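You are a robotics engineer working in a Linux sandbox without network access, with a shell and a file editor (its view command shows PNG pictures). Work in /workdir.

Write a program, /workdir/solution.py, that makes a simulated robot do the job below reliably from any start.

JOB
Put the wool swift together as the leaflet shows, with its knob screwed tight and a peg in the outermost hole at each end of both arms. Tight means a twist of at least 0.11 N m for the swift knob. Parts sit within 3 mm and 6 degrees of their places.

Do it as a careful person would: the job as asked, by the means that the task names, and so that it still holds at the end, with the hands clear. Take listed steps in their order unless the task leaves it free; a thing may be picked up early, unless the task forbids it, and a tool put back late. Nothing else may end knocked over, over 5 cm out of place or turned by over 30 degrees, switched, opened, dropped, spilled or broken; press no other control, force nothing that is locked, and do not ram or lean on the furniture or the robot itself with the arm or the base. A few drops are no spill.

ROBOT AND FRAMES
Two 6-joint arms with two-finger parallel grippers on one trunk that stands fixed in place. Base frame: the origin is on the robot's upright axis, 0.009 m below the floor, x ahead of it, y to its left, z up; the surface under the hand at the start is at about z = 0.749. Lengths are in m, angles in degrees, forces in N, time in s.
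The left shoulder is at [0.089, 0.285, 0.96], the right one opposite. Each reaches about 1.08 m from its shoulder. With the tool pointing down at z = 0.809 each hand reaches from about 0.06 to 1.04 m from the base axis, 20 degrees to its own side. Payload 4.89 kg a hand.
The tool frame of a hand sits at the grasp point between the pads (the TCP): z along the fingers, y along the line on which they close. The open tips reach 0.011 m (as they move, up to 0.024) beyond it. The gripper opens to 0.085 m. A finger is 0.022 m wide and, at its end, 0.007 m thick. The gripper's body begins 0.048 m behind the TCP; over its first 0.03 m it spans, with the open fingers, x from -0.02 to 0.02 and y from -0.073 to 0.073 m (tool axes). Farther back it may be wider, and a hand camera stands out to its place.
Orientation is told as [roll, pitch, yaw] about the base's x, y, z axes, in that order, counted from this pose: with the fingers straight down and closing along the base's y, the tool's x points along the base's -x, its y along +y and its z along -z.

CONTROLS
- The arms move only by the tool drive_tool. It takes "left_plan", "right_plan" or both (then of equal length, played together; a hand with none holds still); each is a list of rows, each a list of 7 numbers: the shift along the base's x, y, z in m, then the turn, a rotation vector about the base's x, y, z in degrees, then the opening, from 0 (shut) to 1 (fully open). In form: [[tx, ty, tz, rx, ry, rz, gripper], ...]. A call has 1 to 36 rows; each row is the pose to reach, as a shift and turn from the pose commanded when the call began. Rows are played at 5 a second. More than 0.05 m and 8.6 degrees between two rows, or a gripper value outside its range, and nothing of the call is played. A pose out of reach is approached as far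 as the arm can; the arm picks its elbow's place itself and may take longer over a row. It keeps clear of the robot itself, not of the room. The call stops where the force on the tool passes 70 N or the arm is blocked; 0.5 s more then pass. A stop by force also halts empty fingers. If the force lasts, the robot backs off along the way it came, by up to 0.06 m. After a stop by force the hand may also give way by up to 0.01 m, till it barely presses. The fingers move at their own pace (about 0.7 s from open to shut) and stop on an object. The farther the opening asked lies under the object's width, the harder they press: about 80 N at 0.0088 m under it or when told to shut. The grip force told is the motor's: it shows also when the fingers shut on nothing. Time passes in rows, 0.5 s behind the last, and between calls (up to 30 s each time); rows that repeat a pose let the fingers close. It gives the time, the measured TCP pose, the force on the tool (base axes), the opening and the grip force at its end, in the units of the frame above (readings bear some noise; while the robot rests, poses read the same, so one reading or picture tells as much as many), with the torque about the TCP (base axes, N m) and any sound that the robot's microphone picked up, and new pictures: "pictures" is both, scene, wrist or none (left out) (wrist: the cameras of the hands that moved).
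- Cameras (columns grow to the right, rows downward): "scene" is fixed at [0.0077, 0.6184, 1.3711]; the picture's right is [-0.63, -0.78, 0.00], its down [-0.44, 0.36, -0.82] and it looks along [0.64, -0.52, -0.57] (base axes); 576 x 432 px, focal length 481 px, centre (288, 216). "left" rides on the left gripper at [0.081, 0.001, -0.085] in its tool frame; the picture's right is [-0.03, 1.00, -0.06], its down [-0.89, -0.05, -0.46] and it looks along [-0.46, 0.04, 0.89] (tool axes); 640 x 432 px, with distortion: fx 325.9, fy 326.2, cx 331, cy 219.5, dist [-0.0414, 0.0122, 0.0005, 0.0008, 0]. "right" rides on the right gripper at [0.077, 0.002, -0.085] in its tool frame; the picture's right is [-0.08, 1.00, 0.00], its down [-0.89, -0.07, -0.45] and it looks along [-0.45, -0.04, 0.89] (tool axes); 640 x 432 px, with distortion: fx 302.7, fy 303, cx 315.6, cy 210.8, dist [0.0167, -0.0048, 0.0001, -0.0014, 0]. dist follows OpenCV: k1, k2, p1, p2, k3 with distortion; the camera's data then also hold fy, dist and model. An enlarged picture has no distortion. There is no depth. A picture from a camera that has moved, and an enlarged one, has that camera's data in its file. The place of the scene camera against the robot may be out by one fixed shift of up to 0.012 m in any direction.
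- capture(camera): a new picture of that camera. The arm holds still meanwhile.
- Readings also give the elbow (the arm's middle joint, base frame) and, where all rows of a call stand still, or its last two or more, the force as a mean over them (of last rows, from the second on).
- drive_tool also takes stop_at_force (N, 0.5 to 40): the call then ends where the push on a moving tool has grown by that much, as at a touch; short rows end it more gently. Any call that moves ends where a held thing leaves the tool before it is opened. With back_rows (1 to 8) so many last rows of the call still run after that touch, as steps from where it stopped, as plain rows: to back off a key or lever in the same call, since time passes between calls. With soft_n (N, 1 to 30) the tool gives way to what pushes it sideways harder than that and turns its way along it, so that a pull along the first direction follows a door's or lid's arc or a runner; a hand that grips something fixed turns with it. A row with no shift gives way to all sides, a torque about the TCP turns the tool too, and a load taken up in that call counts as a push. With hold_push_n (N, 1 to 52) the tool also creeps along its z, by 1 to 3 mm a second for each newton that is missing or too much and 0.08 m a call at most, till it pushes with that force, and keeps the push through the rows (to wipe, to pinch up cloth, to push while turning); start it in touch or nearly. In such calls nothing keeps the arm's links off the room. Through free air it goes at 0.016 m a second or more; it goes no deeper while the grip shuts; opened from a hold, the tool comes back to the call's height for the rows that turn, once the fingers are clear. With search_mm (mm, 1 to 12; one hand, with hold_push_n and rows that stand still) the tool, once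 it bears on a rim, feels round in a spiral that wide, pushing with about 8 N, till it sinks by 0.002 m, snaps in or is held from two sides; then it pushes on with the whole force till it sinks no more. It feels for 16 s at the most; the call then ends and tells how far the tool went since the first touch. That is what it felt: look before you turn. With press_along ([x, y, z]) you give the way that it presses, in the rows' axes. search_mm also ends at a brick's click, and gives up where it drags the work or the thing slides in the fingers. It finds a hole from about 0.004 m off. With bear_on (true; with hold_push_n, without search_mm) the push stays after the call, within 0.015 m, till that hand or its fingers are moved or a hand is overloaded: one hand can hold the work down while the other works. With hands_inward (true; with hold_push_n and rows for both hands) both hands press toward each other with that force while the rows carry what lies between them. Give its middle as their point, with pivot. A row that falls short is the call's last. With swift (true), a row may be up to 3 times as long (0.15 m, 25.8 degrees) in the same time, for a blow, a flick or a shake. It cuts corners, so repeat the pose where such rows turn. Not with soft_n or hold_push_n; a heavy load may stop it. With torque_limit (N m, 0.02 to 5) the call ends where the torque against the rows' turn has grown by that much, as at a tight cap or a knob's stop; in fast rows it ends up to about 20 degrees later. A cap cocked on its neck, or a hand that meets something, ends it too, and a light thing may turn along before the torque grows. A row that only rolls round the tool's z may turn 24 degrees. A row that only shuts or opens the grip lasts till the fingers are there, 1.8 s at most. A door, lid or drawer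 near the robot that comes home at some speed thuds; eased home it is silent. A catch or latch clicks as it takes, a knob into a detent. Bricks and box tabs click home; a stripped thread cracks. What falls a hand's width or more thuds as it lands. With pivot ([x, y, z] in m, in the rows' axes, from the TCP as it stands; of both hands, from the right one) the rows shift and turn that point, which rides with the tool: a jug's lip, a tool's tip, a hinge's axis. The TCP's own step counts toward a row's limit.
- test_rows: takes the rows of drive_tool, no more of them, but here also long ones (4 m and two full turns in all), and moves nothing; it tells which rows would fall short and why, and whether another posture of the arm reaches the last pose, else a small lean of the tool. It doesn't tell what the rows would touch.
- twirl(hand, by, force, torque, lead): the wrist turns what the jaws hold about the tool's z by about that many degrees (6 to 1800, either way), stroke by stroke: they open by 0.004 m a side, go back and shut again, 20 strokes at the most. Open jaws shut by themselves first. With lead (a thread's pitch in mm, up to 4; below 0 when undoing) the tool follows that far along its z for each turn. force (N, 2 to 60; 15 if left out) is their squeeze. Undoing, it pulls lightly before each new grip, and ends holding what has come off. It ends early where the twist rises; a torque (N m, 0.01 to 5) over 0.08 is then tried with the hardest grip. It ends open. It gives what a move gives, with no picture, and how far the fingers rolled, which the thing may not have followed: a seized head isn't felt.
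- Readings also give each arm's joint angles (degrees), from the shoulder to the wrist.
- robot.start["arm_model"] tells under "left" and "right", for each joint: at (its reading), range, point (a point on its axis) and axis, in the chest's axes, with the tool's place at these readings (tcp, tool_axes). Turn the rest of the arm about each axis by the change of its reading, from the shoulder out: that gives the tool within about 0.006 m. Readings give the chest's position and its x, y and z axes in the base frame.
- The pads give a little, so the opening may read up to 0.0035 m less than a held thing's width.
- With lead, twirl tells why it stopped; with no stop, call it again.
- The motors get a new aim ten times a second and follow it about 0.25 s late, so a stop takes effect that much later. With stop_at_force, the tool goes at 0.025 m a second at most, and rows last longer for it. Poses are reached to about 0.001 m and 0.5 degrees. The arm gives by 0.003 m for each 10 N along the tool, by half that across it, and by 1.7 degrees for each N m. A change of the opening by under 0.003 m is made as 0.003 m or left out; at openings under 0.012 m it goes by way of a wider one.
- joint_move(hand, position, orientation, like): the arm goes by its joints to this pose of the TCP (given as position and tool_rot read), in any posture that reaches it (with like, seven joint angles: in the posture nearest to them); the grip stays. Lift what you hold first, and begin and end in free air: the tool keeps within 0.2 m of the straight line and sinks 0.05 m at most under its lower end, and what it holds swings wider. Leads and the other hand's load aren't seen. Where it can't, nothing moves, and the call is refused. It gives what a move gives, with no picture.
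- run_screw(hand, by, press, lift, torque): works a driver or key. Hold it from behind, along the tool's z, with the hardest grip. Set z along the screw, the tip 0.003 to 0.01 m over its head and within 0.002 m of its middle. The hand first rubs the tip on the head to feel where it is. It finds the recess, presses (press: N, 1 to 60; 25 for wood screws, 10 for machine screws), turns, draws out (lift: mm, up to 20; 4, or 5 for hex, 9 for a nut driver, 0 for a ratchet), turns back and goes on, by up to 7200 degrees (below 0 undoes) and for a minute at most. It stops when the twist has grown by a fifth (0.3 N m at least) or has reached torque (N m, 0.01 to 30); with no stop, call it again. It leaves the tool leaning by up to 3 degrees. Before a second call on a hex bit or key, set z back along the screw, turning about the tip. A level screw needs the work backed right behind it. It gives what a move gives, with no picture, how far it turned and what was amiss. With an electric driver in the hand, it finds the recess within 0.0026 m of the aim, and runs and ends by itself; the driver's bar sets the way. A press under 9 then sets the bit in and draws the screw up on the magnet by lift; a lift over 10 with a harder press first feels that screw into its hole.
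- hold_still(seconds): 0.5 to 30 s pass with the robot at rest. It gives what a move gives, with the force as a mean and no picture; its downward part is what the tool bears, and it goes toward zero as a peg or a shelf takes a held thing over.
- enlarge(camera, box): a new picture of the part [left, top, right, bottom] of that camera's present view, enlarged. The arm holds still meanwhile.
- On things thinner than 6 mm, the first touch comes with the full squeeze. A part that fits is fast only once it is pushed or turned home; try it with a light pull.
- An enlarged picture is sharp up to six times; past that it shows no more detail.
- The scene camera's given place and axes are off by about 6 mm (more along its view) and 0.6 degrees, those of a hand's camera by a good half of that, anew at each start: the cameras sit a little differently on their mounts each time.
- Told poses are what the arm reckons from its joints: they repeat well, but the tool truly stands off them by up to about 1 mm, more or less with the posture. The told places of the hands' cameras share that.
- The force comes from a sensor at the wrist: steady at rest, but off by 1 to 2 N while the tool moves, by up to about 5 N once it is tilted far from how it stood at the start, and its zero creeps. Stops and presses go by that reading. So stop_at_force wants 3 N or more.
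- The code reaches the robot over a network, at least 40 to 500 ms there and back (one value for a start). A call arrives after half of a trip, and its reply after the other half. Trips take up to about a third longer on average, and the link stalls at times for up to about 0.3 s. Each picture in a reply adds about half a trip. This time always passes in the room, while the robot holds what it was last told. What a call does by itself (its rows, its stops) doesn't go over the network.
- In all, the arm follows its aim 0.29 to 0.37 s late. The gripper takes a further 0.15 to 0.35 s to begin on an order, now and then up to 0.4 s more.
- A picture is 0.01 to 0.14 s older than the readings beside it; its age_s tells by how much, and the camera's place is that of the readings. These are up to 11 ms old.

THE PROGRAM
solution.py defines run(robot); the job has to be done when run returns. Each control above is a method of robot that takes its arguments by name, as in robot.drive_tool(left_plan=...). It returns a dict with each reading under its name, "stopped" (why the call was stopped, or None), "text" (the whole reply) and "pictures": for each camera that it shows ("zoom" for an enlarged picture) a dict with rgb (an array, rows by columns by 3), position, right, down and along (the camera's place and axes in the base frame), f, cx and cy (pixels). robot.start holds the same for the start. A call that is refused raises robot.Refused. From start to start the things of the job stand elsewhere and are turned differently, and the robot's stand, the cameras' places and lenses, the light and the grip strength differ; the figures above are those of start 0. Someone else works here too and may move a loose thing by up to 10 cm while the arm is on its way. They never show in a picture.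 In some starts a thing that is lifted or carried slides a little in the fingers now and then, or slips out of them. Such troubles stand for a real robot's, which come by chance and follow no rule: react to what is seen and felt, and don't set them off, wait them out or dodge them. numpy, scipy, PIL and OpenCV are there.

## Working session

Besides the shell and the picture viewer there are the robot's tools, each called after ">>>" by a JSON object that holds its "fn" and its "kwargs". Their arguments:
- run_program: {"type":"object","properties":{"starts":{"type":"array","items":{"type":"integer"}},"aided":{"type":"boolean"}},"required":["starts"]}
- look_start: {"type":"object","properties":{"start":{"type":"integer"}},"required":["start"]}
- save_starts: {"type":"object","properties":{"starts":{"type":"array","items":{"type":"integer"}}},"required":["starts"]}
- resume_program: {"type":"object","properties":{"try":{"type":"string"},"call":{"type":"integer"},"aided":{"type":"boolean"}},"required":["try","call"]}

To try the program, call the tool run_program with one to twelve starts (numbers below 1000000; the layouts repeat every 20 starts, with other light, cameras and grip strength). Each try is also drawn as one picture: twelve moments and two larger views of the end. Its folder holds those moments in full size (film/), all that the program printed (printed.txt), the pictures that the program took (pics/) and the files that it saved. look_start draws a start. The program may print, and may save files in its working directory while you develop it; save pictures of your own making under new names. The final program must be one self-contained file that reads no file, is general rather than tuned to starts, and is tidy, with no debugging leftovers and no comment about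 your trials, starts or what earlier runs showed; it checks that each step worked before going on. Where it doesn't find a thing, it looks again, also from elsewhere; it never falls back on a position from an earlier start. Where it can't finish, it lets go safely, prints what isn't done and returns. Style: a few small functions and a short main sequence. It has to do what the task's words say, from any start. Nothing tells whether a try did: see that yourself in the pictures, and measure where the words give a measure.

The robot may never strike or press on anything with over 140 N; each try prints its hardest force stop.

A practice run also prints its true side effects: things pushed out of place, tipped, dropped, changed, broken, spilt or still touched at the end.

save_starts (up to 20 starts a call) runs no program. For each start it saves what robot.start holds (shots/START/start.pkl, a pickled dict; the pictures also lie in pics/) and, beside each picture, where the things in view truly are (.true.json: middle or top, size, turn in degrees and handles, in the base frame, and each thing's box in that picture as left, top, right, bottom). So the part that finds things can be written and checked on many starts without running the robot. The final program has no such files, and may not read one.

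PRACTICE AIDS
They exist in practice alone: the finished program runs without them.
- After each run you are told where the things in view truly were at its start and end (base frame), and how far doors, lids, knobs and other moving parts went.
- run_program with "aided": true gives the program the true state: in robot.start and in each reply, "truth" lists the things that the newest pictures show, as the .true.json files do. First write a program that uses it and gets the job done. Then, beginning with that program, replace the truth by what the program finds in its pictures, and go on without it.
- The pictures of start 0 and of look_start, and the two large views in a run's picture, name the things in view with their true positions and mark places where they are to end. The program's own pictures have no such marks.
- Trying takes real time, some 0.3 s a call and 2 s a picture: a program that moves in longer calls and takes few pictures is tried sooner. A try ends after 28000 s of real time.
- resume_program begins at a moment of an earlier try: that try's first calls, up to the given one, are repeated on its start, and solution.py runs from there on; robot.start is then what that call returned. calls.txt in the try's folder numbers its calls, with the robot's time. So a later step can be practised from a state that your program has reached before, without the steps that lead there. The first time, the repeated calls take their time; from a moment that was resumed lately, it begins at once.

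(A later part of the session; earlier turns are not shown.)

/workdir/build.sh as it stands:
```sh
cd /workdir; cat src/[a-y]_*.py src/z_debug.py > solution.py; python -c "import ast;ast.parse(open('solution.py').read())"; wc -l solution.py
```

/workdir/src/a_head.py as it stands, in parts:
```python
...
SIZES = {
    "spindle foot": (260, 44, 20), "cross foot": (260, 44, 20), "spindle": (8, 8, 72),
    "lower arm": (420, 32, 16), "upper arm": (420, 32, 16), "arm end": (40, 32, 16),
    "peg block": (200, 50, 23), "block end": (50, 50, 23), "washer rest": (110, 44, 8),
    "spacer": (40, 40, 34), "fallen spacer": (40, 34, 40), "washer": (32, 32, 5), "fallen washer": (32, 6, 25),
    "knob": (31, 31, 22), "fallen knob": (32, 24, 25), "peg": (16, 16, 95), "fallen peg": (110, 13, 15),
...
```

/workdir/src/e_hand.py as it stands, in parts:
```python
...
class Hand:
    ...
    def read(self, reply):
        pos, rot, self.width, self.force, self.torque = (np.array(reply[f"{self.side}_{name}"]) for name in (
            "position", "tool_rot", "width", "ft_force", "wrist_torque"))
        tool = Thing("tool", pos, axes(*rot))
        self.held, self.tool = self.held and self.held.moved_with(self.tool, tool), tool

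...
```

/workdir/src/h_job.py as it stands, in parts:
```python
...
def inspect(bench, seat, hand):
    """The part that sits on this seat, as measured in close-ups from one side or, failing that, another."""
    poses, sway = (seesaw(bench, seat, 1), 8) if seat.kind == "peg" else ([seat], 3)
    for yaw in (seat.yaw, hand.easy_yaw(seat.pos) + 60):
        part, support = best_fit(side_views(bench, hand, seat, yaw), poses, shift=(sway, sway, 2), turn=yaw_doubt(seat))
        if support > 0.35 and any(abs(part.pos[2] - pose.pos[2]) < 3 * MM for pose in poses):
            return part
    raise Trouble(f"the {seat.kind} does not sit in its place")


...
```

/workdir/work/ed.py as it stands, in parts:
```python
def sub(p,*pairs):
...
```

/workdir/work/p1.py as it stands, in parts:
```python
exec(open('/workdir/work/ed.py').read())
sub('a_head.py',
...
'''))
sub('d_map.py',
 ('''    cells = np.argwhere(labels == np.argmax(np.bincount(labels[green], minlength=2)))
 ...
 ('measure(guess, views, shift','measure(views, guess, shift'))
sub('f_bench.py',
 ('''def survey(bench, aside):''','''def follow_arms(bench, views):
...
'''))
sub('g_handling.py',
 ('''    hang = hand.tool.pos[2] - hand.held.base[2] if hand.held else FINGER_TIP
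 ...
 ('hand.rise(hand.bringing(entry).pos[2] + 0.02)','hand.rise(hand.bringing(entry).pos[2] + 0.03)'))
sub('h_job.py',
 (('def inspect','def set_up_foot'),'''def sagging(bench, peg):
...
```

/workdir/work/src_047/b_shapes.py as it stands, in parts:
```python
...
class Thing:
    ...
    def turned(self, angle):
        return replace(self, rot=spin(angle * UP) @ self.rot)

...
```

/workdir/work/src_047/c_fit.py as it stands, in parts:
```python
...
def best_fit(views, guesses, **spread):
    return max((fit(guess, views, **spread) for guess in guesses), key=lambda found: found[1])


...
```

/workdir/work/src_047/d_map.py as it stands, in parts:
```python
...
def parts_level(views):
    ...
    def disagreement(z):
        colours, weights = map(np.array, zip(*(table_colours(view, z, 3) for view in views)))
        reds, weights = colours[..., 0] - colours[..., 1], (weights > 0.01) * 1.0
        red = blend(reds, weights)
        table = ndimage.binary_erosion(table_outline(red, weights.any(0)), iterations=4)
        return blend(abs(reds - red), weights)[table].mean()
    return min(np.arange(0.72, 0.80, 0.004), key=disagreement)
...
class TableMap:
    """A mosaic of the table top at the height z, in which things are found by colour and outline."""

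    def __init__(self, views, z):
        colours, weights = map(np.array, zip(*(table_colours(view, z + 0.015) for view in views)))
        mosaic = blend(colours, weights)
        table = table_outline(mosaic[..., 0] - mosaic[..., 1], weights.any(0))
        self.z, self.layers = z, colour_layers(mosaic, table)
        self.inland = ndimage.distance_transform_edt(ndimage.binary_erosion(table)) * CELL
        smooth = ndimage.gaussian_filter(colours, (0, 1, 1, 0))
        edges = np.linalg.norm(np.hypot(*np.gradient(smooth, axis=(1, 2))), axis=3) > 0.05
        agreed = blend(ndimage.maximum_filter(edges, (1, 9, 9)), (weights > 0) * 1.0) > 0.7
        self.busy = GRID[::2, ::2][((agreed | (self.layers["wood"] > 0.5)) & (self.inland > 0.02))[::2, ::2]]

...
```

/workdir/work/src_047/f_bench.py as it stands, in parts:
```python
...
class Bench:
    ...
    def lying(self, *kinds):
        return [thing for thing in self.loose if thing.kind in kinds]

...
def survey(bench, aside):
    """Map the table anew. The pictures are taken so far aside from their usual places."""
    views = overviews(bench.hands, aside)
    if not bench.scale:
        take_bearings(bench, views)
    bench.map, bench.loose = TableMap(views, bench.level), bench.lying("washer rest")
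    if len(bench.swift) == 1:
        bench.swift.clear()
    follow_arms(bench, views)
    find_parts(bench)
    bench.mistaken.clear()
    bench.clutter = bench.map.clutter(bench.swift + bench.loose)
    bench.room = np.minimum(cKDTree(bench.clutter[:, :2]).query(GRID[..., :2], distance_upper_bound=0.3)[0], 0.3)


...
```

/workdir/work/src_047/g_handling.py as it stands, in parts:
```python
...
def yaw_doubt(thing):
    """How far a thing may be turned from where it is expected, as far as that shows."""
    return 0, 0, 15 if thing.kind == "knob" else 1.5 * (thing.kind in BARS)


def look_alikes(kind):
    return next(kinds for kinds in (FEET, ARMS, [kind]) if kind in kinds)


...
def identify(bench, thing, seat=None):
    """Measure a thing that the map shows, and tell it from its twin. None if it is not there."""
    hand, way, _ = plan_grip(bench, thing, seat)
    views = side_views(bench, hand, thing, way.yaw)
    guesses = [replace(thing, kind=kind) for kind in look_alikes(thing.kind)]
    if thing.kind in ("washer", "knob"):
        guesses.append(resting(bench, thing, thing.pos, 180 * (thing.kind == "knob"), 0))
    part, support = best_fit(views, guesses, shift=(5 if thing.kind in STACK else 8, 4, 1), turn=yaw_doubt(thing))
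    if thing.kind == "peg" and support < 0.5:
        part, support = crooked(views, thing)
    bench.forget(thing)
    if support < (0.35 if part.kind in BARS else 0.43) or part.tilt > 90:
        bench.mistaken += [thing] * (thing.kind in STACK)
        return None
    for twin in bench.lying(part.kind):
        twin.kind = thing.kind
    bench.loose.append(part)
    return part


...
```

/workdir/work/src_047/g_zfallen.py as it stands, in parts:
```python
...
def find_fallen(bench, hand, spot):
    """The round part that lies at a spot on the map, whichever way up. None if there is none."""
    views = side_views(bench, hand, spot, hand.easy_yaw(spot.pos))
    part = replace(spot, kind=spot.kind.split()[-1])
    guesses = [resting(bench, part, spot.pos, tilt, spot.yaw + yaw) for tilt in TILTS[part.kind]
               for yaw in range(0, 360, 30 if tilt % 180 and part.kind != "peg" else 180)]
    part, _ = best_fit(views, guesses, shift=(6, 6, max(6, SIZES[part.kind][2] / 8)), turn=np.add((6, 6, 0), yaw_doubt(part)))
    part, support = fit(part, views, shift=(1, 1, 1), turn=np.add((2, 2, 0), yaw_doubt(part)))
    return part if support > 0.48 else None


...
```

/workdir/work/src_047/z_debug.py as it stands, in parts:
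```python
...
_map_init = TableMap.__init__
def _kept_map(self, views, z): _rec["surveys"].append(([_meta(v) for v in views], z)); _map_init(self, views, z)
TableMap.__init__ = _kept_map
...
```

View /workdir/work/o.png

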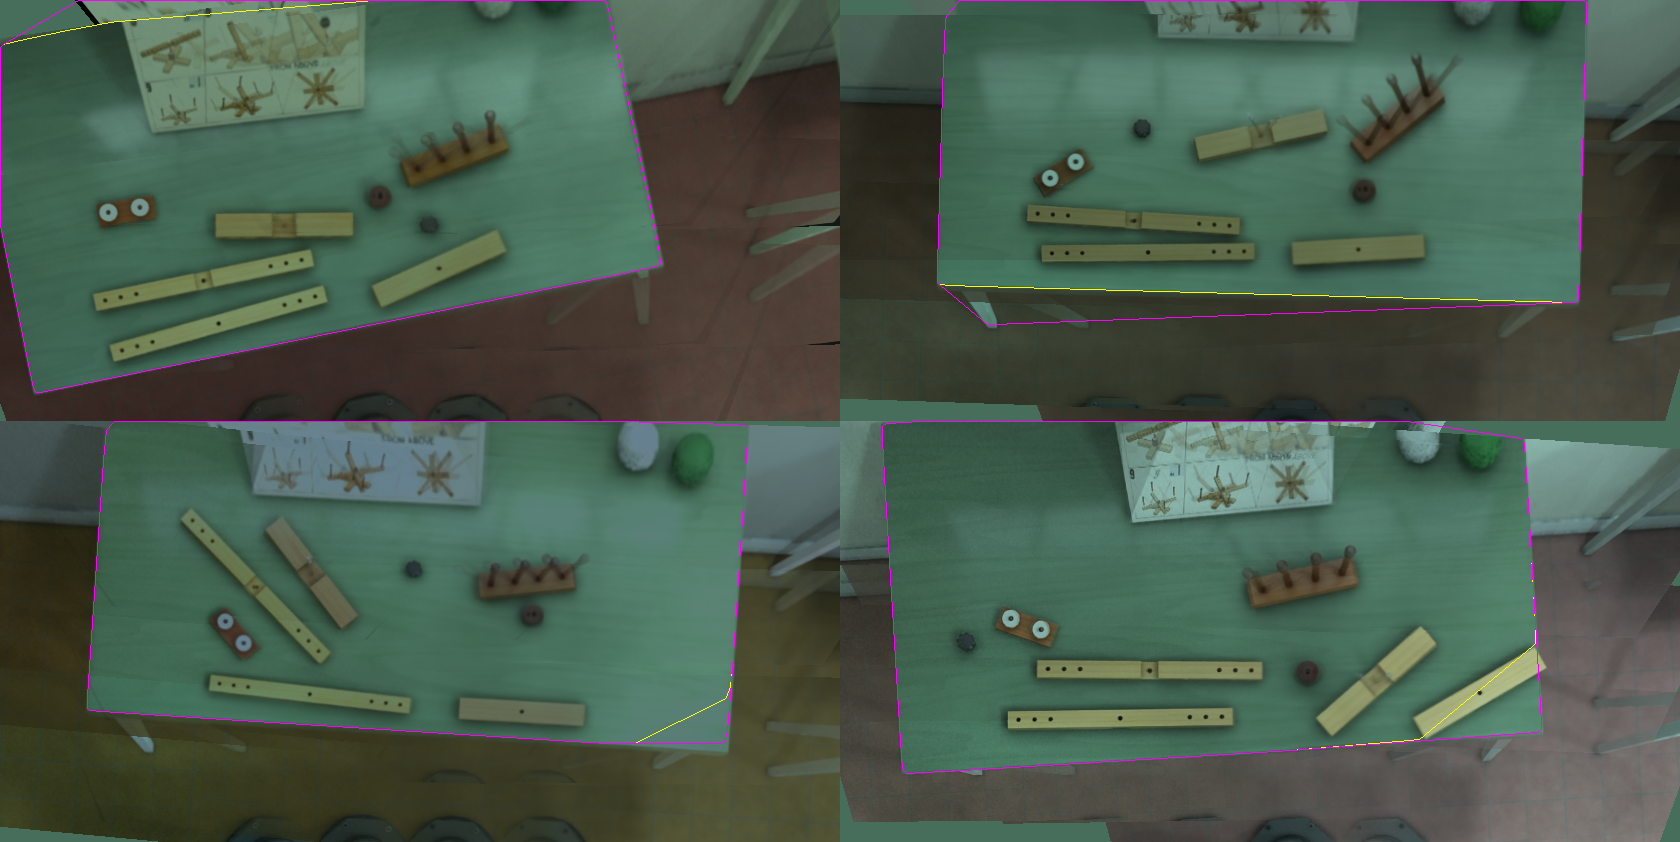

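```bash
cd /workdir && python - <<'E'
exec(open('/workdir/work/ed.py').read())
sub('d_map.py',("    def __init__(self, views, z):","    def __init__(self, views, z, known_table=False):"),
 ("weights.any(0))\n        self.z","weights.any(0)) | known_table\n        self.z"))
sub('f_bench.py',("    bench.map, bench.loose = TableMap(views, bench.level), bench.lying(\"washer rest\")\n",
 "    bench.map, bench.loose = TableMap(views, bench.level, bench.map.inland > 0.01), bench.lying(\"washer rest\")\n"))
sub('z_debug.py',("def _kept_map(self, views, z):","def _kept_map(self, views, z, *a):"),("_map_init(self, views, z)","_map_init(self, views, z, *a)"))
E
sed -n 420,470p runs/041_start107/log.txt | cut -c1-170; grep -c "" runs/041_start1*/printed.txt | tr '\n' ' '; grep -h Trouble runs/041_start1*/printed.txt
```

```text
 366  693.4 l n=4 [ 0.6599 -0.1292  0.8699] [-0.2, 0.8, -47.7] w32.1 F [ 0.5 -0.6 -0.6] Tz -0.02  
 367  695.0 l n=4 [ 0.6599 -0.1283  0.8698] [-0.2, 0.8, -47.7] w32.1 F [ 0.  -0.6  0. ] Tz 0.0  
 368  696.1 l n=1 [ 0.6599 -0.1283  0.8699] [-0.2, 0.8, -47.7] w32.1 F [ 0.4 -0.3 -0.2] Tz 0.0  
 369  699.4 l n=13 [ 0.6602 -0.1285  0.8418] [-0.1, 0.8, -47.7] w32.1 F [ 0.  -0.3  1.4] Tz -0.01 {'stop_at_force': 5} stopped in row 13 (left hand): the force on the too
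 370  701.5 l n=4 [ 0.6602 -0.1286  0.8418] [-0.1, 0.7, -47.7] w48.3 F [-0.1 -0.5  0.3] Tz -0.01  
== inspect washer left call 370
 371  703.1 l n=4 [ 0.66   -0.1286  0.9043] [-0.1, 0.7, -47.7] w48.9 F [ 0.1 -0.4 -1.1] Tz -0.02  
 372  704.6 l n=3 [ 0.6419 -0.1839  0.9046] [0.1, 0.0, -47.7] w48.3 F [ 0.2  0.  -0.5] Tz -0.01  
 374  706.6 l n=4 [ 0.7167 -0.1156  0.9051] [0.0, 0.0, -47.7] w48.9 F [-0.2 -0.7 -0.3] Tz 0.0  
  FIT 98 washer n=2 q=0.92 [ 0.6591 -0.1278  0.8236] d [0.3 0.2 0.3] r [0. 0. 0.] yaw -47.8 s 1.005
== add_part call 375
== locate knob knob call 375
 376  710.1 l n=10 [0.8703 0.1652 0.9041] [-0.4, 0.0, -3.7] w48.3 F [-0.5 -1.1 -0.5] Tz -0.01  
 378  712.3 l n=5 [0.8802 0.3009 0.9054] [0.2, 0.1, -3.8] w48.9 F [ 0.2 -0.9 -0.7] Tz 0.0  
  FIT 99 knob n=2 q=0.41 [0.8655 0.2347 0.764 ] d [ 2.4  0.9 -0.2] r [ 0.   0.  -1.3] yaw -4.9 s 1.005
  FIT 100 knob n=2 q=0.20 [0.8564 0.2364 0.7421] d [6.7 2.4 0.1] r [-0. -0. -2.] yaw -178.0 s 1.005
  MAP fallen knob [0.865  0.234  0.7673] yaw 52 score 1.02
== find_fallen left fallen knob call 379
 380  715.7 l n=5 [0.874  0.1661 0.9042] [0.1, -0.2, -3.8] w48.3 F [-0.2  0.2 -0.3] Tz -0.01  
 382  717.9 l n=5 [0.8823 0.3002 0.9047] [0.1, 0.2, -3.8] w48.9 F [-0.1 -1.  -0.4] Tz -0.01  
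  FIT 101 knob n=2 q=0.76 [0.8651 0.2348 0.7646] d [0.7 0.4 0.3] r [-0.7 -0.2 11.2] yaw 63.5 s 1.005
  FIT 102 knob n=2 q=0.75 [0.8651 0.2348 0.7646] d [-0.7 -0.4  0.3] r [ 0.8  0.2 11.2] yaw -116.5 s 1.005
  FIT 103 knob n=2 q=0.28 [0.8605 0.2307 0.752 ] d [-5.7  1.6 -5.7] r [-6.7 -0.6 -0.7] yaw -79.9 s 1.005
  FIT 104 knob n=2 q=0.28 [0.8658 0.2291 0.7508] d [-7.  -1.5 -6.3] r [ 3.3  6.3 -3.6] yaw 54.0 s 1.005
  FIT 105 knob n=2 q=0.25 [0.8717 0.2202 0.748 ] d [-9.8 -1.   4.3] r [ 0.1 -2.4 -3.9] yaw -9.5 s 1.005
  FIT 106 knob n=2 q=0.26 [0.8715 0.2324 0.7577] d [-0.  -2.7 -4.9] r [-7.2 -4.5 -2.6] yaw -11.1 s 1.005
  FIT 107 knob n=2 q=0.22 [0.8706 0.2342 0.7557] d [-2.  -0.9 -5.5] r [4.6 9.6 1.3] yaw -177.4 s 1.005
  FIT 108 knob n=2 q=0.20 [0.8698 0.2379 0.7524] d [-5.3 -1.8 -5.1] r [4.  2.1 0.4] yaw -145.1 s 1.005
  FIT 109 knob n=2 q=0.29 [0.8749 0.2475 0.7498] d [-8.  -0.4  5.7] r [-5.4  2.1  4.7] yaw -64.4 s 1.005
  FIT 110 knob n=2 q=0.28 [0.8677 0.2403 0.7508] d [-6.9  1.8 -4.4] r [ 0.7  7.  -2.8] yaw -118.8 s 1.005
  FIT 111 knob n=2 q=0.29 [0.8636 0.2405 0.7515] d [-6.3  1.2 -4.5] r [-0.5  5.9 -4.8] yaw -107.1 s 1.005
  FIT 112 knob n=2 q=0.28 [0.8593 0.2401 0.7545] d [-3.2  1.4 -2.8] r [-9.3  9.3 10.5] yaw 6.0 s 1.005
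  FIT 113 knob n=2 q=0.23 [0.8571 0.2367 0.7576] d [-0.2  1.6 -2.9] r [ 5.3  3.  -8.7] yaw -75.8 s 1.005
  FIT 114 knob n=2 q=0.18 [0.8539 0.2286 0.7649] d [ 7.1 -0.8  1.2] r [-3.2 13.9  0.9] yaw 24.4 s 1.005
  FIT 115 knob n=2 q=0.14 [0.8649 0.234  0.7446] d [ 0.1  0.1 -2.4] r [ 1.2  7.  -9.8] yaw -117.9 s 1.005
  FIT 116 knob n=2 q=0.29 [0.8654 0.2347 0.7451] d [ 0.7 -0.1 -2.9] r [ -1.2  -0.1 -11.2] yaw 63.5 s 1.005
  FIT 117 knob n=2 q=0.73 [0.8651 0.2348 0.7646] d [-0.  0.  0.] r [-0.1 -0.1  0.2] yaw 63.7 s 1.005
== stand_up left knob call 383
== fetch knob knob call 383
 384  724.0 l n=5 [0.8652 0.2344 0.905 ] [0.1, -0.1, 18.7] w48.9 F [ 0.5  0.  -0.4] Tz -0.01  
 385  729.2 l n=22 [0.8653 0.2346 0.8005] [0.0, -0.1, 18.7] w48.3 F [ 0.2 -0.3 -0.2] Tz -0.01 {'stop_at_force': 5} 
  FIT 118 knob n=1 q=0.83 [0.8652 0.2349 0.7646] d [0.2 0.1 0. ] r [0.  0.  0.1] yaw 18.8 s 1.005
 387  731.9 l n=7 [0.8653 0.2355 0.771 ] [0.0, -0.1, 18.7] w48.3 F [-0.1 -1.3 -0.1] Tz 0.0 {'stop_at_force': 5} 
 388  734.2 l n=4 [0.8651 0.2353 0.7708] [-0.1, 0.1, 18.8] w30.8 F [ 0.2 -0.4 -0.2] Tz -0.01  
 389  736.4 l n=7 [0.8654 0.2352 0.9188] [-0.1, 0.1, 18.8] w30.8 F [-0.1 -0.7 -1. ] Tz -0.02  
 390  740.7 l n=16 [ 0.6791 -0.0733  0.9191] [-0.1, -0.1, 129.2] w30.8 F [ 0.  -0.1 -0.4] Tz -0.01  
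 392  742.7 l n=4 [ 0.6009 -0.1363  0.919 ] [-0.1, -0.1, 128.8] w30.8 F [ 0.9 -0.1 -0.5] Tz 0.0  
  FIT 119 spindle n=2 q=0.91 [ 0.6591 -0.128   0.8357] d [0.4 0.  0.3] r [0. 0. 0.] yaw -47.8 s 1.005
== put left knob 0.8356570916217436 call 393
 394  744.7 l n=3 [ 0.6589 -0.1278  0.9191] [0.2, 0.4, 129.2] w30.8 F [-0.4 -0.7 -0.8] Tz -0.01  
 395  747.0 l n=7 [ 0.6593 -0.1281  0.894 ] [-0.3, 0.2, 128.7] w30.8 F [-0.2 -0.3  0.1] Tz 0.0 {'stop_at_force': 5} 
runs/041_start100/printed.txt:1 runs/041_start101/printed.txt:19 runs/041_start102/printed.txt:2 runs/041_start103/printed.txt:1 runs/041_start104/printed.txt:1 runs/041_start105/printed.txt:1 runs/041_start106/printed.txt:1 runs/041_start107/printed.txt:7 runs/041_start108/printed.txt:5 runs/041_start109/printed.txt:2 runs/041_start110/printed.txt:3 runs/041_start111/printed.txt:1 Trouble: the cross foot was not seen where it should be.
Trouble: no cross foot was seen.
Trouble: no cross foot was seen.
Trouble: no cross foot was seen.
Trouble: no cross foot was seen.
Trouble: no cross foot was seen.
Trouble: no cross foot was seen.
Trouble: no cross foot was seen.
Trouble: the lower arm slipped out of the fingers.
Trouble: the upper arm slipped out of the fingers.
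Trouble: an arm's end was not seen where it should be.
Trouble: the peg slipped out of the fingers.
Trouble: the fingers did not close on the peg.
Trouble: the cross foot was not seen where it should be.
Trouble: the spindle foot slipped out of the fingers.
Trouble: the washer slipped out of the fingers.
Trouble: the knob was not seen where it should be.
Trouble: the washer slipped out of the fingers.
```

```bash
cd /workdir && python - <<'E'
exec(open('/workdir/work/ed.py').read())
sub('g_handling.py',("def look_alikes(kind):",'''def lobe_turns(thing):
    """The thing and, if it is the knob, the same turned by half a lobe."""
    return [thing, thing.turned(22.5)] if thing.kind == "knob" else [thing]


def look_alikes(kind):'''),
 ("    guesses = [replace(thing, kind=kind) for kind in look_alikes(thing.kind)]\n","    guesses = [replace(pose, kind=kind) for pose in lobe_turns(thing) for kind in look_alikes(thing.kind)]\n"))
sub('h_job.py',("else ([seat], 3)","else (lobe_turns(seat), 3)"))
sub('g_zfallen.py',("    part, _ = best_fit(views, guesses, shift=(6, 6, max(6, SIZES[part.kind][2] / 8)), turn=np.add((6, 6, 0), yaw_doubt(part)))\n",
 "    along = max(6, SIZES[part.kind][2] / 8)\n    part, _ = best_fit(views, guesses, shift=(6, 6, along), turn=np.add((6, 6, 0), yaw_doubt(part)))\n"))
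E
sh build.sh; python work/names.py
```

```text
1437 solution.py
undefined set()
unused set() {'_eye', '_'}
long [1381, 1382, 1390, 1425, 1429, 1435, 1437]
```

>>> {"fn": "run_program", "kwargs": {"starts": [112,113,114,115,116,117,118,119,120,121,122,101]}}

```text
start 112: the program ran to its end; ended at 1211 s after 640 calls; force stops 0; side effects: none; picture: runs/048_start112/film.png
truly, at the start (base frame, m): 
truly, at the end (base frame, m): swift spindle foot middle [0.539, -0.24, 0.785], turned 136.0 degrees; swift cross foot middle [0.539, -0.24, 0.752], turned 47.0 degrees; swift spacer middle [0.539, -0.239, 0.777], turned -125.0 degrees; swift arm middle [0.539, -0.24, 0.804], turned -179.0 degrees; swift arm middle [0.539, -0.239, 0.804], turned -89.0 degrees; swift washer middle [0.539, -0.24, 0.814], turned 82.0 degrees; swift washer middle [0.539, -0.24, 0.795], turned 89.0 degrees; swift peg middle [0.362, -0.244, 0.849], turned 176.0 degrees; swift peg middle [0.716, -0.236, 0.849], turned -42.0 degrees; swift peg middle [0.544, -0.416, 0.848], turned -172.0 degrees; swift peg middle [0.535, -0.063, 0.848], turned 108.0 degrees; swift knob middle [0.539, -0.24, 0.828], turned 20.0 degrees; swift peg block middle [0.716, -0.494, 0.753], turned -134.0 degrees; washer rest middle [0.763, 0.164, 0.752], turned -84.0 degrees; wool ball middle [0.904, -0.618, 0.772], turned -50.0 degrees; wool swift leaflet middle [0.961, -0.178, 0.868], turned -94.0 degrees
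calls 640 real 1351 s cpu 70

start 113: the program ran to its end; ended at 1157 s after 594 calls; force stops 0; side effects: none; picture: runs/048_start113/film.png
truly, at the start (base frame, m): 
truly, at the end (base frame, m): swift spindle foot middle [0.62, 0.006, 0.777], turned 144.0 degrees; swift cross foot middle [0.62, 0.006, 0.742], turned -125.0 degrees; swift spacer middle [0.62, 0.006, 0.768], turned 95.0 degrees; swift arm middle [0.62, 0.006, 0.797], turned -170.0 degrees; swift arm middle [0.62, 0.006, 0.797], turned 100.0 degrees; swift washer middle [0.62, 0.006, 0.807], turned -99.0 degrees; swift washer middle [0.619, 0.006, 0.787], turned 25.0 degrees; swift peg middle [0.652, -0.177, 0.843], turned 26.0 degrees; swift peg middle [0.588, 0.188, 0.843], turned 169.0 degrees; swift peg middle [0.803, 0.037, 0.844], turned 118.0 degrees; swift peg middle [0.437, -0.026, 0.844], turned -53.0 degrees; swift knob middle [0.62, 0.006, 0.822], turned 156.0 degrees
calls 594 real 1308 s cpu 58

start 114: the program ran to its end; ended at 1121 s after 559 calls; force stops 0; side effects: none; picture: runs/048_start114/film.png
truly, at the start (base frame, m): 
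truly, at the end (base frame, m): swift spindle foot middle [0.634, -0.005, 0.775], turned 98.0 degrees; swift cross foot middle [0.634, -0.005, 0.741], turned 9.0 degrees; swift spacer middle [0.634, -0.006, 0.766], turned -43.0 degrees; swift arm middle [0.634, -0.005, 0.795], turned -36.0 degrees; swift arm middle [0.634, -0.005, 0.794], turned 54.0 degrees; swift washer middle [0.634, -0.006, 0.804], turned 62.0 degrees; swift washer middle [0.634, -0.005, 0.785], turned -117.0 degrees; swift peg middle [0.74, 0.14, 0.839], turned 124.0 degrees; swift peg middle [0.528, -0.15, 0.839], turned -174.0 degrees; swift peg middle [0.779, -0.112, 0.84], turned -67.0 degrees; swift peg middle [0.489, 0.102, 0.84], turned 9.0 degrees; swift knob middle [0.634, -0.005, 0.819], turned 80.0 degrees; washer rest middle [0.696, 0.393, 0.741], turned -51.0 degrees; swift peg block middle [0.753, -0.239, 0.742], turned -80.0 degrees
calls 559 real 1194 s cpu 58

start 115: the program ran to its end; ended at 2195 s after 1073 calls; force stops 0; side effects: none; picture: runs/048_start115/film.png
truly, at the start (base frame, m): 
truly, at the end (base frame, m): swift spindle foot middle [0.654, -0.045, 0.795], turned 35.0 degrees; swift cross foot middle [0.654, -0.045, 0.757], turned -54.0 degrees; swift spacer middle [0.654, -0.045, 0.785], turned 15.0 degrees; swift arm middle [0.654, -0.045, 0.816], turned -99.0 degrees; swift arm middle [0.654, -0.045, 0.816], turned 171.0 degrees; swift washer middle [0.654, -0.046, 0.827], turned 25.0 degrees; swift peg middle [0.849, -0.077, 0.865], turned 65.0 degrees; swift peg middle [0.623, -0.24, 0.865], turned -174.0 degrees; swift peg middle [0.46, -0.013, 0.865], turned 6.0 degrees; swift peg middle [0.686, 0.149, 0.865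], turned 39.0 degrees; swift knob middle [0.654, -0.045, 0.842], turned 114.0 degrees; washer rest middle [0.82, 0.07, 0.758], turned -91.0 degrees; swift peg block middle [0.525, -0.548, 0.759], turned -126.0 degrees; wool swift leaflet middle [0.905, -0.369, 0.875], turned -104.0 degrees
Trouble: the spacer was not seen where it should be.
Trouble: a peg did not go into its hole.
Trouble: no peg was seen.
calls 1073 real 2050 s cpu 169

start 116: the program ran to its end; ended at 1177 s after 572 calls; force stops 0; side effects: none; picture: runs/048_start116/film.png
truly, at the start (base frame, m): 
truly, at the end (base frame, m): swift spindle foot middle [0.652, -0.143, 0.794], turned 36.0 degrees; swift cross foot middle [0.652, -0.143, 0.758], turned -53.0 degrees; swift spacer middle [0.652, -0.143, 0.785], turned 104.0 degrees; swift arm middle [0.652, -0.143, 0.815], turned 82.0 degrees; swift arm middle [0.652, -0.143, 0.815], turned 172.0 degrees; swift washer middle [0.652, -0.143, 0.826], turned 64.0 degrees; swift washer middle [0.653, -0.143, 0.805], turned -4.0 degrees; swift peg middle [0.841, -0.17, 0.863], turned 175.0 degrees; swift peg middle [0.462, -0.115, 0.863], turned -49.0 degrees; swift peg middle [0.624, -0.332, 0.863], turned -150.0 degrees; swift peg middle [0.679, 0.047, 0.863], turned 110.0 degrees; swift knob middle [0.652, -0.143, 0.841], turned 129.0 degrees; washer rest middle [0.76, 0.15, 0.759], turned -123.0 degrees; swift peg block middle [0.727, -0.467, 0.76], turned -97.0 degrees
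calls 572 real 1198 s cpu 62

start 117: the program ran to its end; ended at 1578 s after 650 calls; force stops 0; side effects: none; picture: runs/048_start117/film.png
truly, at the start (base frame, m): 
truly, at the end (base frame, m): swift spindle foot middle [0.602, 0.032, 0.788], turned 143.0 degrees; swift cross foot middle [0.602, 0.032, 0.75], turned 53.0 degrees; swift spacer middle [0.602, 0.031, 0.779], turned -41.0 degrees; swift arm middle [0.602, 0.032, 0.81], turned -171.0 degrees; swift arm middle [0.602, 0.032, 0.81], turned 99.0 degrees; swift washer middle [0.601, 0.031, 0.821], turned 73.0 degrees; swift washer middle [0.602, 0.032, 0.799], turned -97.0 degrees; swift peg middle [0.632, -0.166, 0.86], turned -142.0 degrees; swift peg middle [0.572, 0.23, 0.86], turned 33.0 degrees; swift peg middle [0.8, 0.062, 0.86], turned 25.0 degrees; swift peg middle [0.404, 0.002, 0.86], turned -151.0 degrees; swift knob middle [0.602, 0.032, 0.837], turned 143.0 degrees; swift peg block middle [0.809, -0.07, 0.752], turned -69.0 degrees; washer rest middle [0.701, 0.589, 0.751], turned -81.0 degrees
Trouble: the spindle foot slipped out of the fingers.
calls 650 real 1427 s cpu 75

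start 118: the program ran to its end; ended at 2199 s after 1001 calls; force stops 0; side effects: none; picture: runs/048_start118/film.png
truly, at the start (base frame, m): 
truly, at the end (base frame, m): swift spindle foot middle [0.609, -0.064, 0.796], turned -29.0 degrees; swift cross foot middle [0.609, -0.064, 0.758], turned -118.0 degrees; swift spacer middle [0.608, -0.064, 0.787], turned 1.0 degrees; swift arm middle [0.609, -0.063, 0.819], turned 179.0 degrees; swift arm middle [0.609, -0.064, 0.819], turned 88.0 degrees; swift washer middle [0.609, -0.064, 0.83], turned -135.0 degrees; swift peg middle [0.592, -0.268, 0.868], turned -18.0 degrees; swift peg middle [0.789, -0.265, 0.814], turned 139.0 degrees; swift peg middle [0.796, -0.318, 0.814], turned 115.0 degrees; swift peg middle [0.802, -0.371, 0.814], turned -63.0 degrees; swift knob middle [0.609, -0.064, 0.846], turned 16.0 degrees; washer rest middle [0.831, 0.402, 0.758], turned -111.0 degrees; swift peg block middle [0.793, -0.291, 0.759], turned -83.0 degrees
Trouble: the spacer was not seen where it should be.
Trouble: an arm's end was not seen where it should be.
Trouble: the peg was not seen where it should be.
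Trouble: an arm's end was not seen where it should be.
Trouble: an arm's end was not seen where it should be.
Trouble: an arm's end was not seen where it should be.
Trouble: an arm's end was not seen where it should be.
Trouble: an arm's end was not seen where it should be.
Not done:
- set all four pegs
calls 1001 real 1872 s cpu 141

start 119: the program ran to its end; ended at 1322 s after 599 calls; force stops 0; side effects: none; picture: runs/048_start119/film.png
truly, at the start (base frame, m): 
truly, at the end (base frame, m): swift spindle foot middle [0.587, -0.191, 0.785], turned 38.0 degrees; swift cross foot middle [0.587, -0.191, 0.751], turned 129.0 degrees; swift spacer middle [0.587, -0.191, 0.777], turned 61.0 degrees; swift arm middle [0.587, -0.191, 0.805], turned -95.0 degrees; swift arm middle [0.587, -0.191, 0.805], turned 175.0 degrees; swift washer middle [0.587, -0.192, 0.815], turned -159.0 degrees; swift washer middle [0.587, -0.191, 0.795], turned 176.0 degrees; swift peg middle [0.767, -0.208, 0.85], turned -165.0 degrees; swift peg middle [0.407, -0.175, 0.85], turned -64.0 degrees; swift peg middle [0.604, -0.011, 0.85], turned -98.0 degrees; swift peg middle [0.57, -0.372, 0.85], turned -17.0 degrees; swift knob middle [0.587, -0.191, 0.829], turned 21.0 degrees; swift peg block middle [0.754, -0.47, 0.752], turned -59.0 degrees; washer rest middle [0.755, 0.248, 0.751], turned -65.0 degrees
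calls 599 real 1309 s cpu 62

start 120: the program ran to its end; ended at 1148 s after 599 calls; force stops 0; side effects: none; picture: runs/048_start120/film.png
truly, at the start (base frame, m): swift spindle foot middle [0.688, 0.1, 0.794], turned -26.0 degrees; swift cross foot middle [0.519, -0.234, 0.759], turned -66.0 degrees; swift spacer middle [0.565, 0.293, 0.765], turned -63.0 degrees; swift arm middle [0.518, 0.228, 0.757], turned -87.0 degrees; swift arm middle [0.431, 0.226, 0.757], turned -77.0 degrees; swift washer middle [0.67, 0.458, 0.767], turned 47.0 degrees; swift washer middle [0.713, 0.418, 0.767], turned -151.0 degrees; swift peg middle [0.72, -0.071, 0.81], turned 72.0 degrees; swift peg middle [0.742, -0.115, 0.81], turned 171.0 degrees; swift peg middle [0.764, -0.159, 0.81], turned 30.0 degrees; swift peg middle [0.785, -0.202, 0.81], turned -33.0 degrees; swift knob middle [0.448, -0.024, 0.76], turned -113.0 degrees; swift peg block middle [0.753, -0.137, 0.76], turned -64.0 degrees; washer rest middle [0.691, 0.438, 0.759], turned -43.0 degrees
truly, at the end (base frame, m): swift spindle foot middle [0.587, -0.209, 0.794], turned -70.0 degrees; swift cross foot middle [0.587, -0.209, 0.759], turned 21.0 degrees; swift spacer middle [0.587, -0.209, 0.785], turned -102.0 degrees; swift arm middle [0.587, -0.209, 0.814], turned 157.0 degrees; swift arm middle [0.588, -0.209, 0.814], turned -113.0 degrees; swift washer middle [0.587, -0.209, 0.824], turned 4.0 degrees; swift peg middle [0.758, -0.283, 0.861], turned -5.0 degrees; swift peg middle [0.661, -0.038, 0.861], turned -179.0 degrees; swift peg middle [0.514, -0.38, 0.861], turned 58.0 degrees; swift peg middle [0.417, -0.136, 0.861], turned 70.0 degrees; swift knob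 middle [0.587, -0.209, 0.839], turned 85.0 degrees; swift peg block middle [0.753, -0.137, 0.76], turned -64.0 degrees; washer rest middle [0.691, 0.438, 0.759], turned -43.0 degrees
Trouble: the upper arm slipped out of the fingers.
calls 599 real 1245 s cpu 69

start 121: the program ran to its end; ended at 1336 s after 589 calls; force stops 0; side effects: none; picture: runs/048_start121/film.png
truly, at the start (base frame, m): 
truly, at the end (base frame, m): swift spindle foot middle [0.603, -0.233, 0.795], turned 134.0 degrees; swift cross foot middle [0.603, -0.233, 0.756], turned -136.0 degrees; swift spacer middle [0.603, -0.233, 0.785], turned 13.0 degrees; swift arm middle [0.602, -0.233, 0.817], turned 179.0 degrees; swift arm middle [0.603, -0.233, 0.817], turned 89.0 degrees; swift washer middle [0.603, -0.233, 0.828], turned 48.0 degrees; swift washer middle [0.603, -0.233, 0.806], turned -90.0 degrees; swift peg middle [0.399, -0.231, 0.868], turned -103.0 degrees; swift peg middle [0.806, -0.234, 0.868], turned 71.0 degrees; swift peg middle [0.605, -0.029, 0.868], turned -107.0 degrees; swift peg middle [0.601, -0.436, 0.868], turned -72.0 degrees; swift knob middle [0.603, -0.233, 0.844], turned -77.0 degrees; washer rest middle [0.713, 0.467, 0.757], turned -109.0 degrees; swift peg block middle [0.798, -0.085, 0.758], turned -78.0 degrees
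calls 589 real 1239 s cpu 62

start 122: the program ran to its end; ended at 1218 s after 597 calls; force stops 0; side effects: none; picture: runs/048_start122/film.png
truly, at the start (base frame, m): 
truly, at the end (base frame, m): swift spindle foot middle [0.683, -0.144, 0.797], turned 124.0 degrees; swift cross foot middle [0.683, -0.144, 0.758], turned 34.0 degrees; swift spacer middle [0.683, -0.144, 0.787], turned 48.0 degrees; swift arm middle [0.683, -0.144, 0.819], turned -11.0 degrees; swift arm middle [0.683, -0.144, 0.819], turned 80.0 degrees; swift washer middle [0.683, -0.144, 0.83], turned 31.0 degrees; swift washer middle [0.683, -0.144, 0.808], turned -137.0 degrees; swift peg middle [0.647, -0.346, 0.87], turned -59.0 degrees; swift peg middle [0.72, 0.058, 0.87], turned 18.0 degrees; swift peg middle [0.885, -0.182, 0.871], turned 18.0 degrees; swift peg middle [0.482, -0.105, 0.871], turned 154.0 degrees; swift knob middle [0.683, -0.144, 0.847], turned 42.0 degrees; washer rest middle [0.874, 0.321, 0.759], turned -109.0 degrees; swift peg block middle [0.823, -0.358, 0.76], turned -121.0 degrees
calls 597 real 1296 s cpu 60

start 101: the program ran to its end; ended at 2382 s after 1238 calls; force stops 0; side effects: sw peg0 is still touched; picture: runs/048_start101/film.png
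truly, at the start (base frame, m): 
truly, at the end (base frame, m): swift spindle foot middle [0.61, -0.227, 0.795], turned 75.0 degrees; swift cross foot middle [0.61, -0.227, 0.756], turned 165.0 degrees; swift spacer middle [0.61, -0.227, 0.785], turned -52.0 degrees; swift arm middle [0.61, -0.227, 0.817], turned -167.0 degrees; swift arm middle [0.61, -0.227, 0.818], turned 103.0 degrees; swift washer middle [0.61, -0.227, 0.829], turned 38.0 degrees; swift peg middle [0.111, 0.043, 0.148], turned 36.0 degrees; swift peg middle [0.656, -0.427, 0.862], turned 147.0 degrees; swift peg middle [0.803, 0.051, 0.754], turned -127.0 degrees; swift peg middle [0.702, -0.185, 0.754], turned 58.0 degrees; swift knob middle [0.61, -0.227, 0.844], turned -131.0 degrees; washer rest middle [0.713, 0.467, 0.757], turned -109.0 degrees; swift peg block middle [0.798, -0.079, 0.758], turned -78.0 degrees
Trouble: the cross foot slipped out of the fingers.
Trouble: an arm's end was not seen where it should be.
Trouble: no peg was seen.
773 sound thud
Trouble: an arm's end was not seen where it should be.
976 sound thud
Trouble: the peg slipped out of the fingers.
Trouble: the right hand met something on its way down.
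Trouble: the right hand met something on its way down.
Trouble: the right hand met something on its way down.
Not done:
- set all four pegs
calls 1238 real 2216 s cpu 240
```

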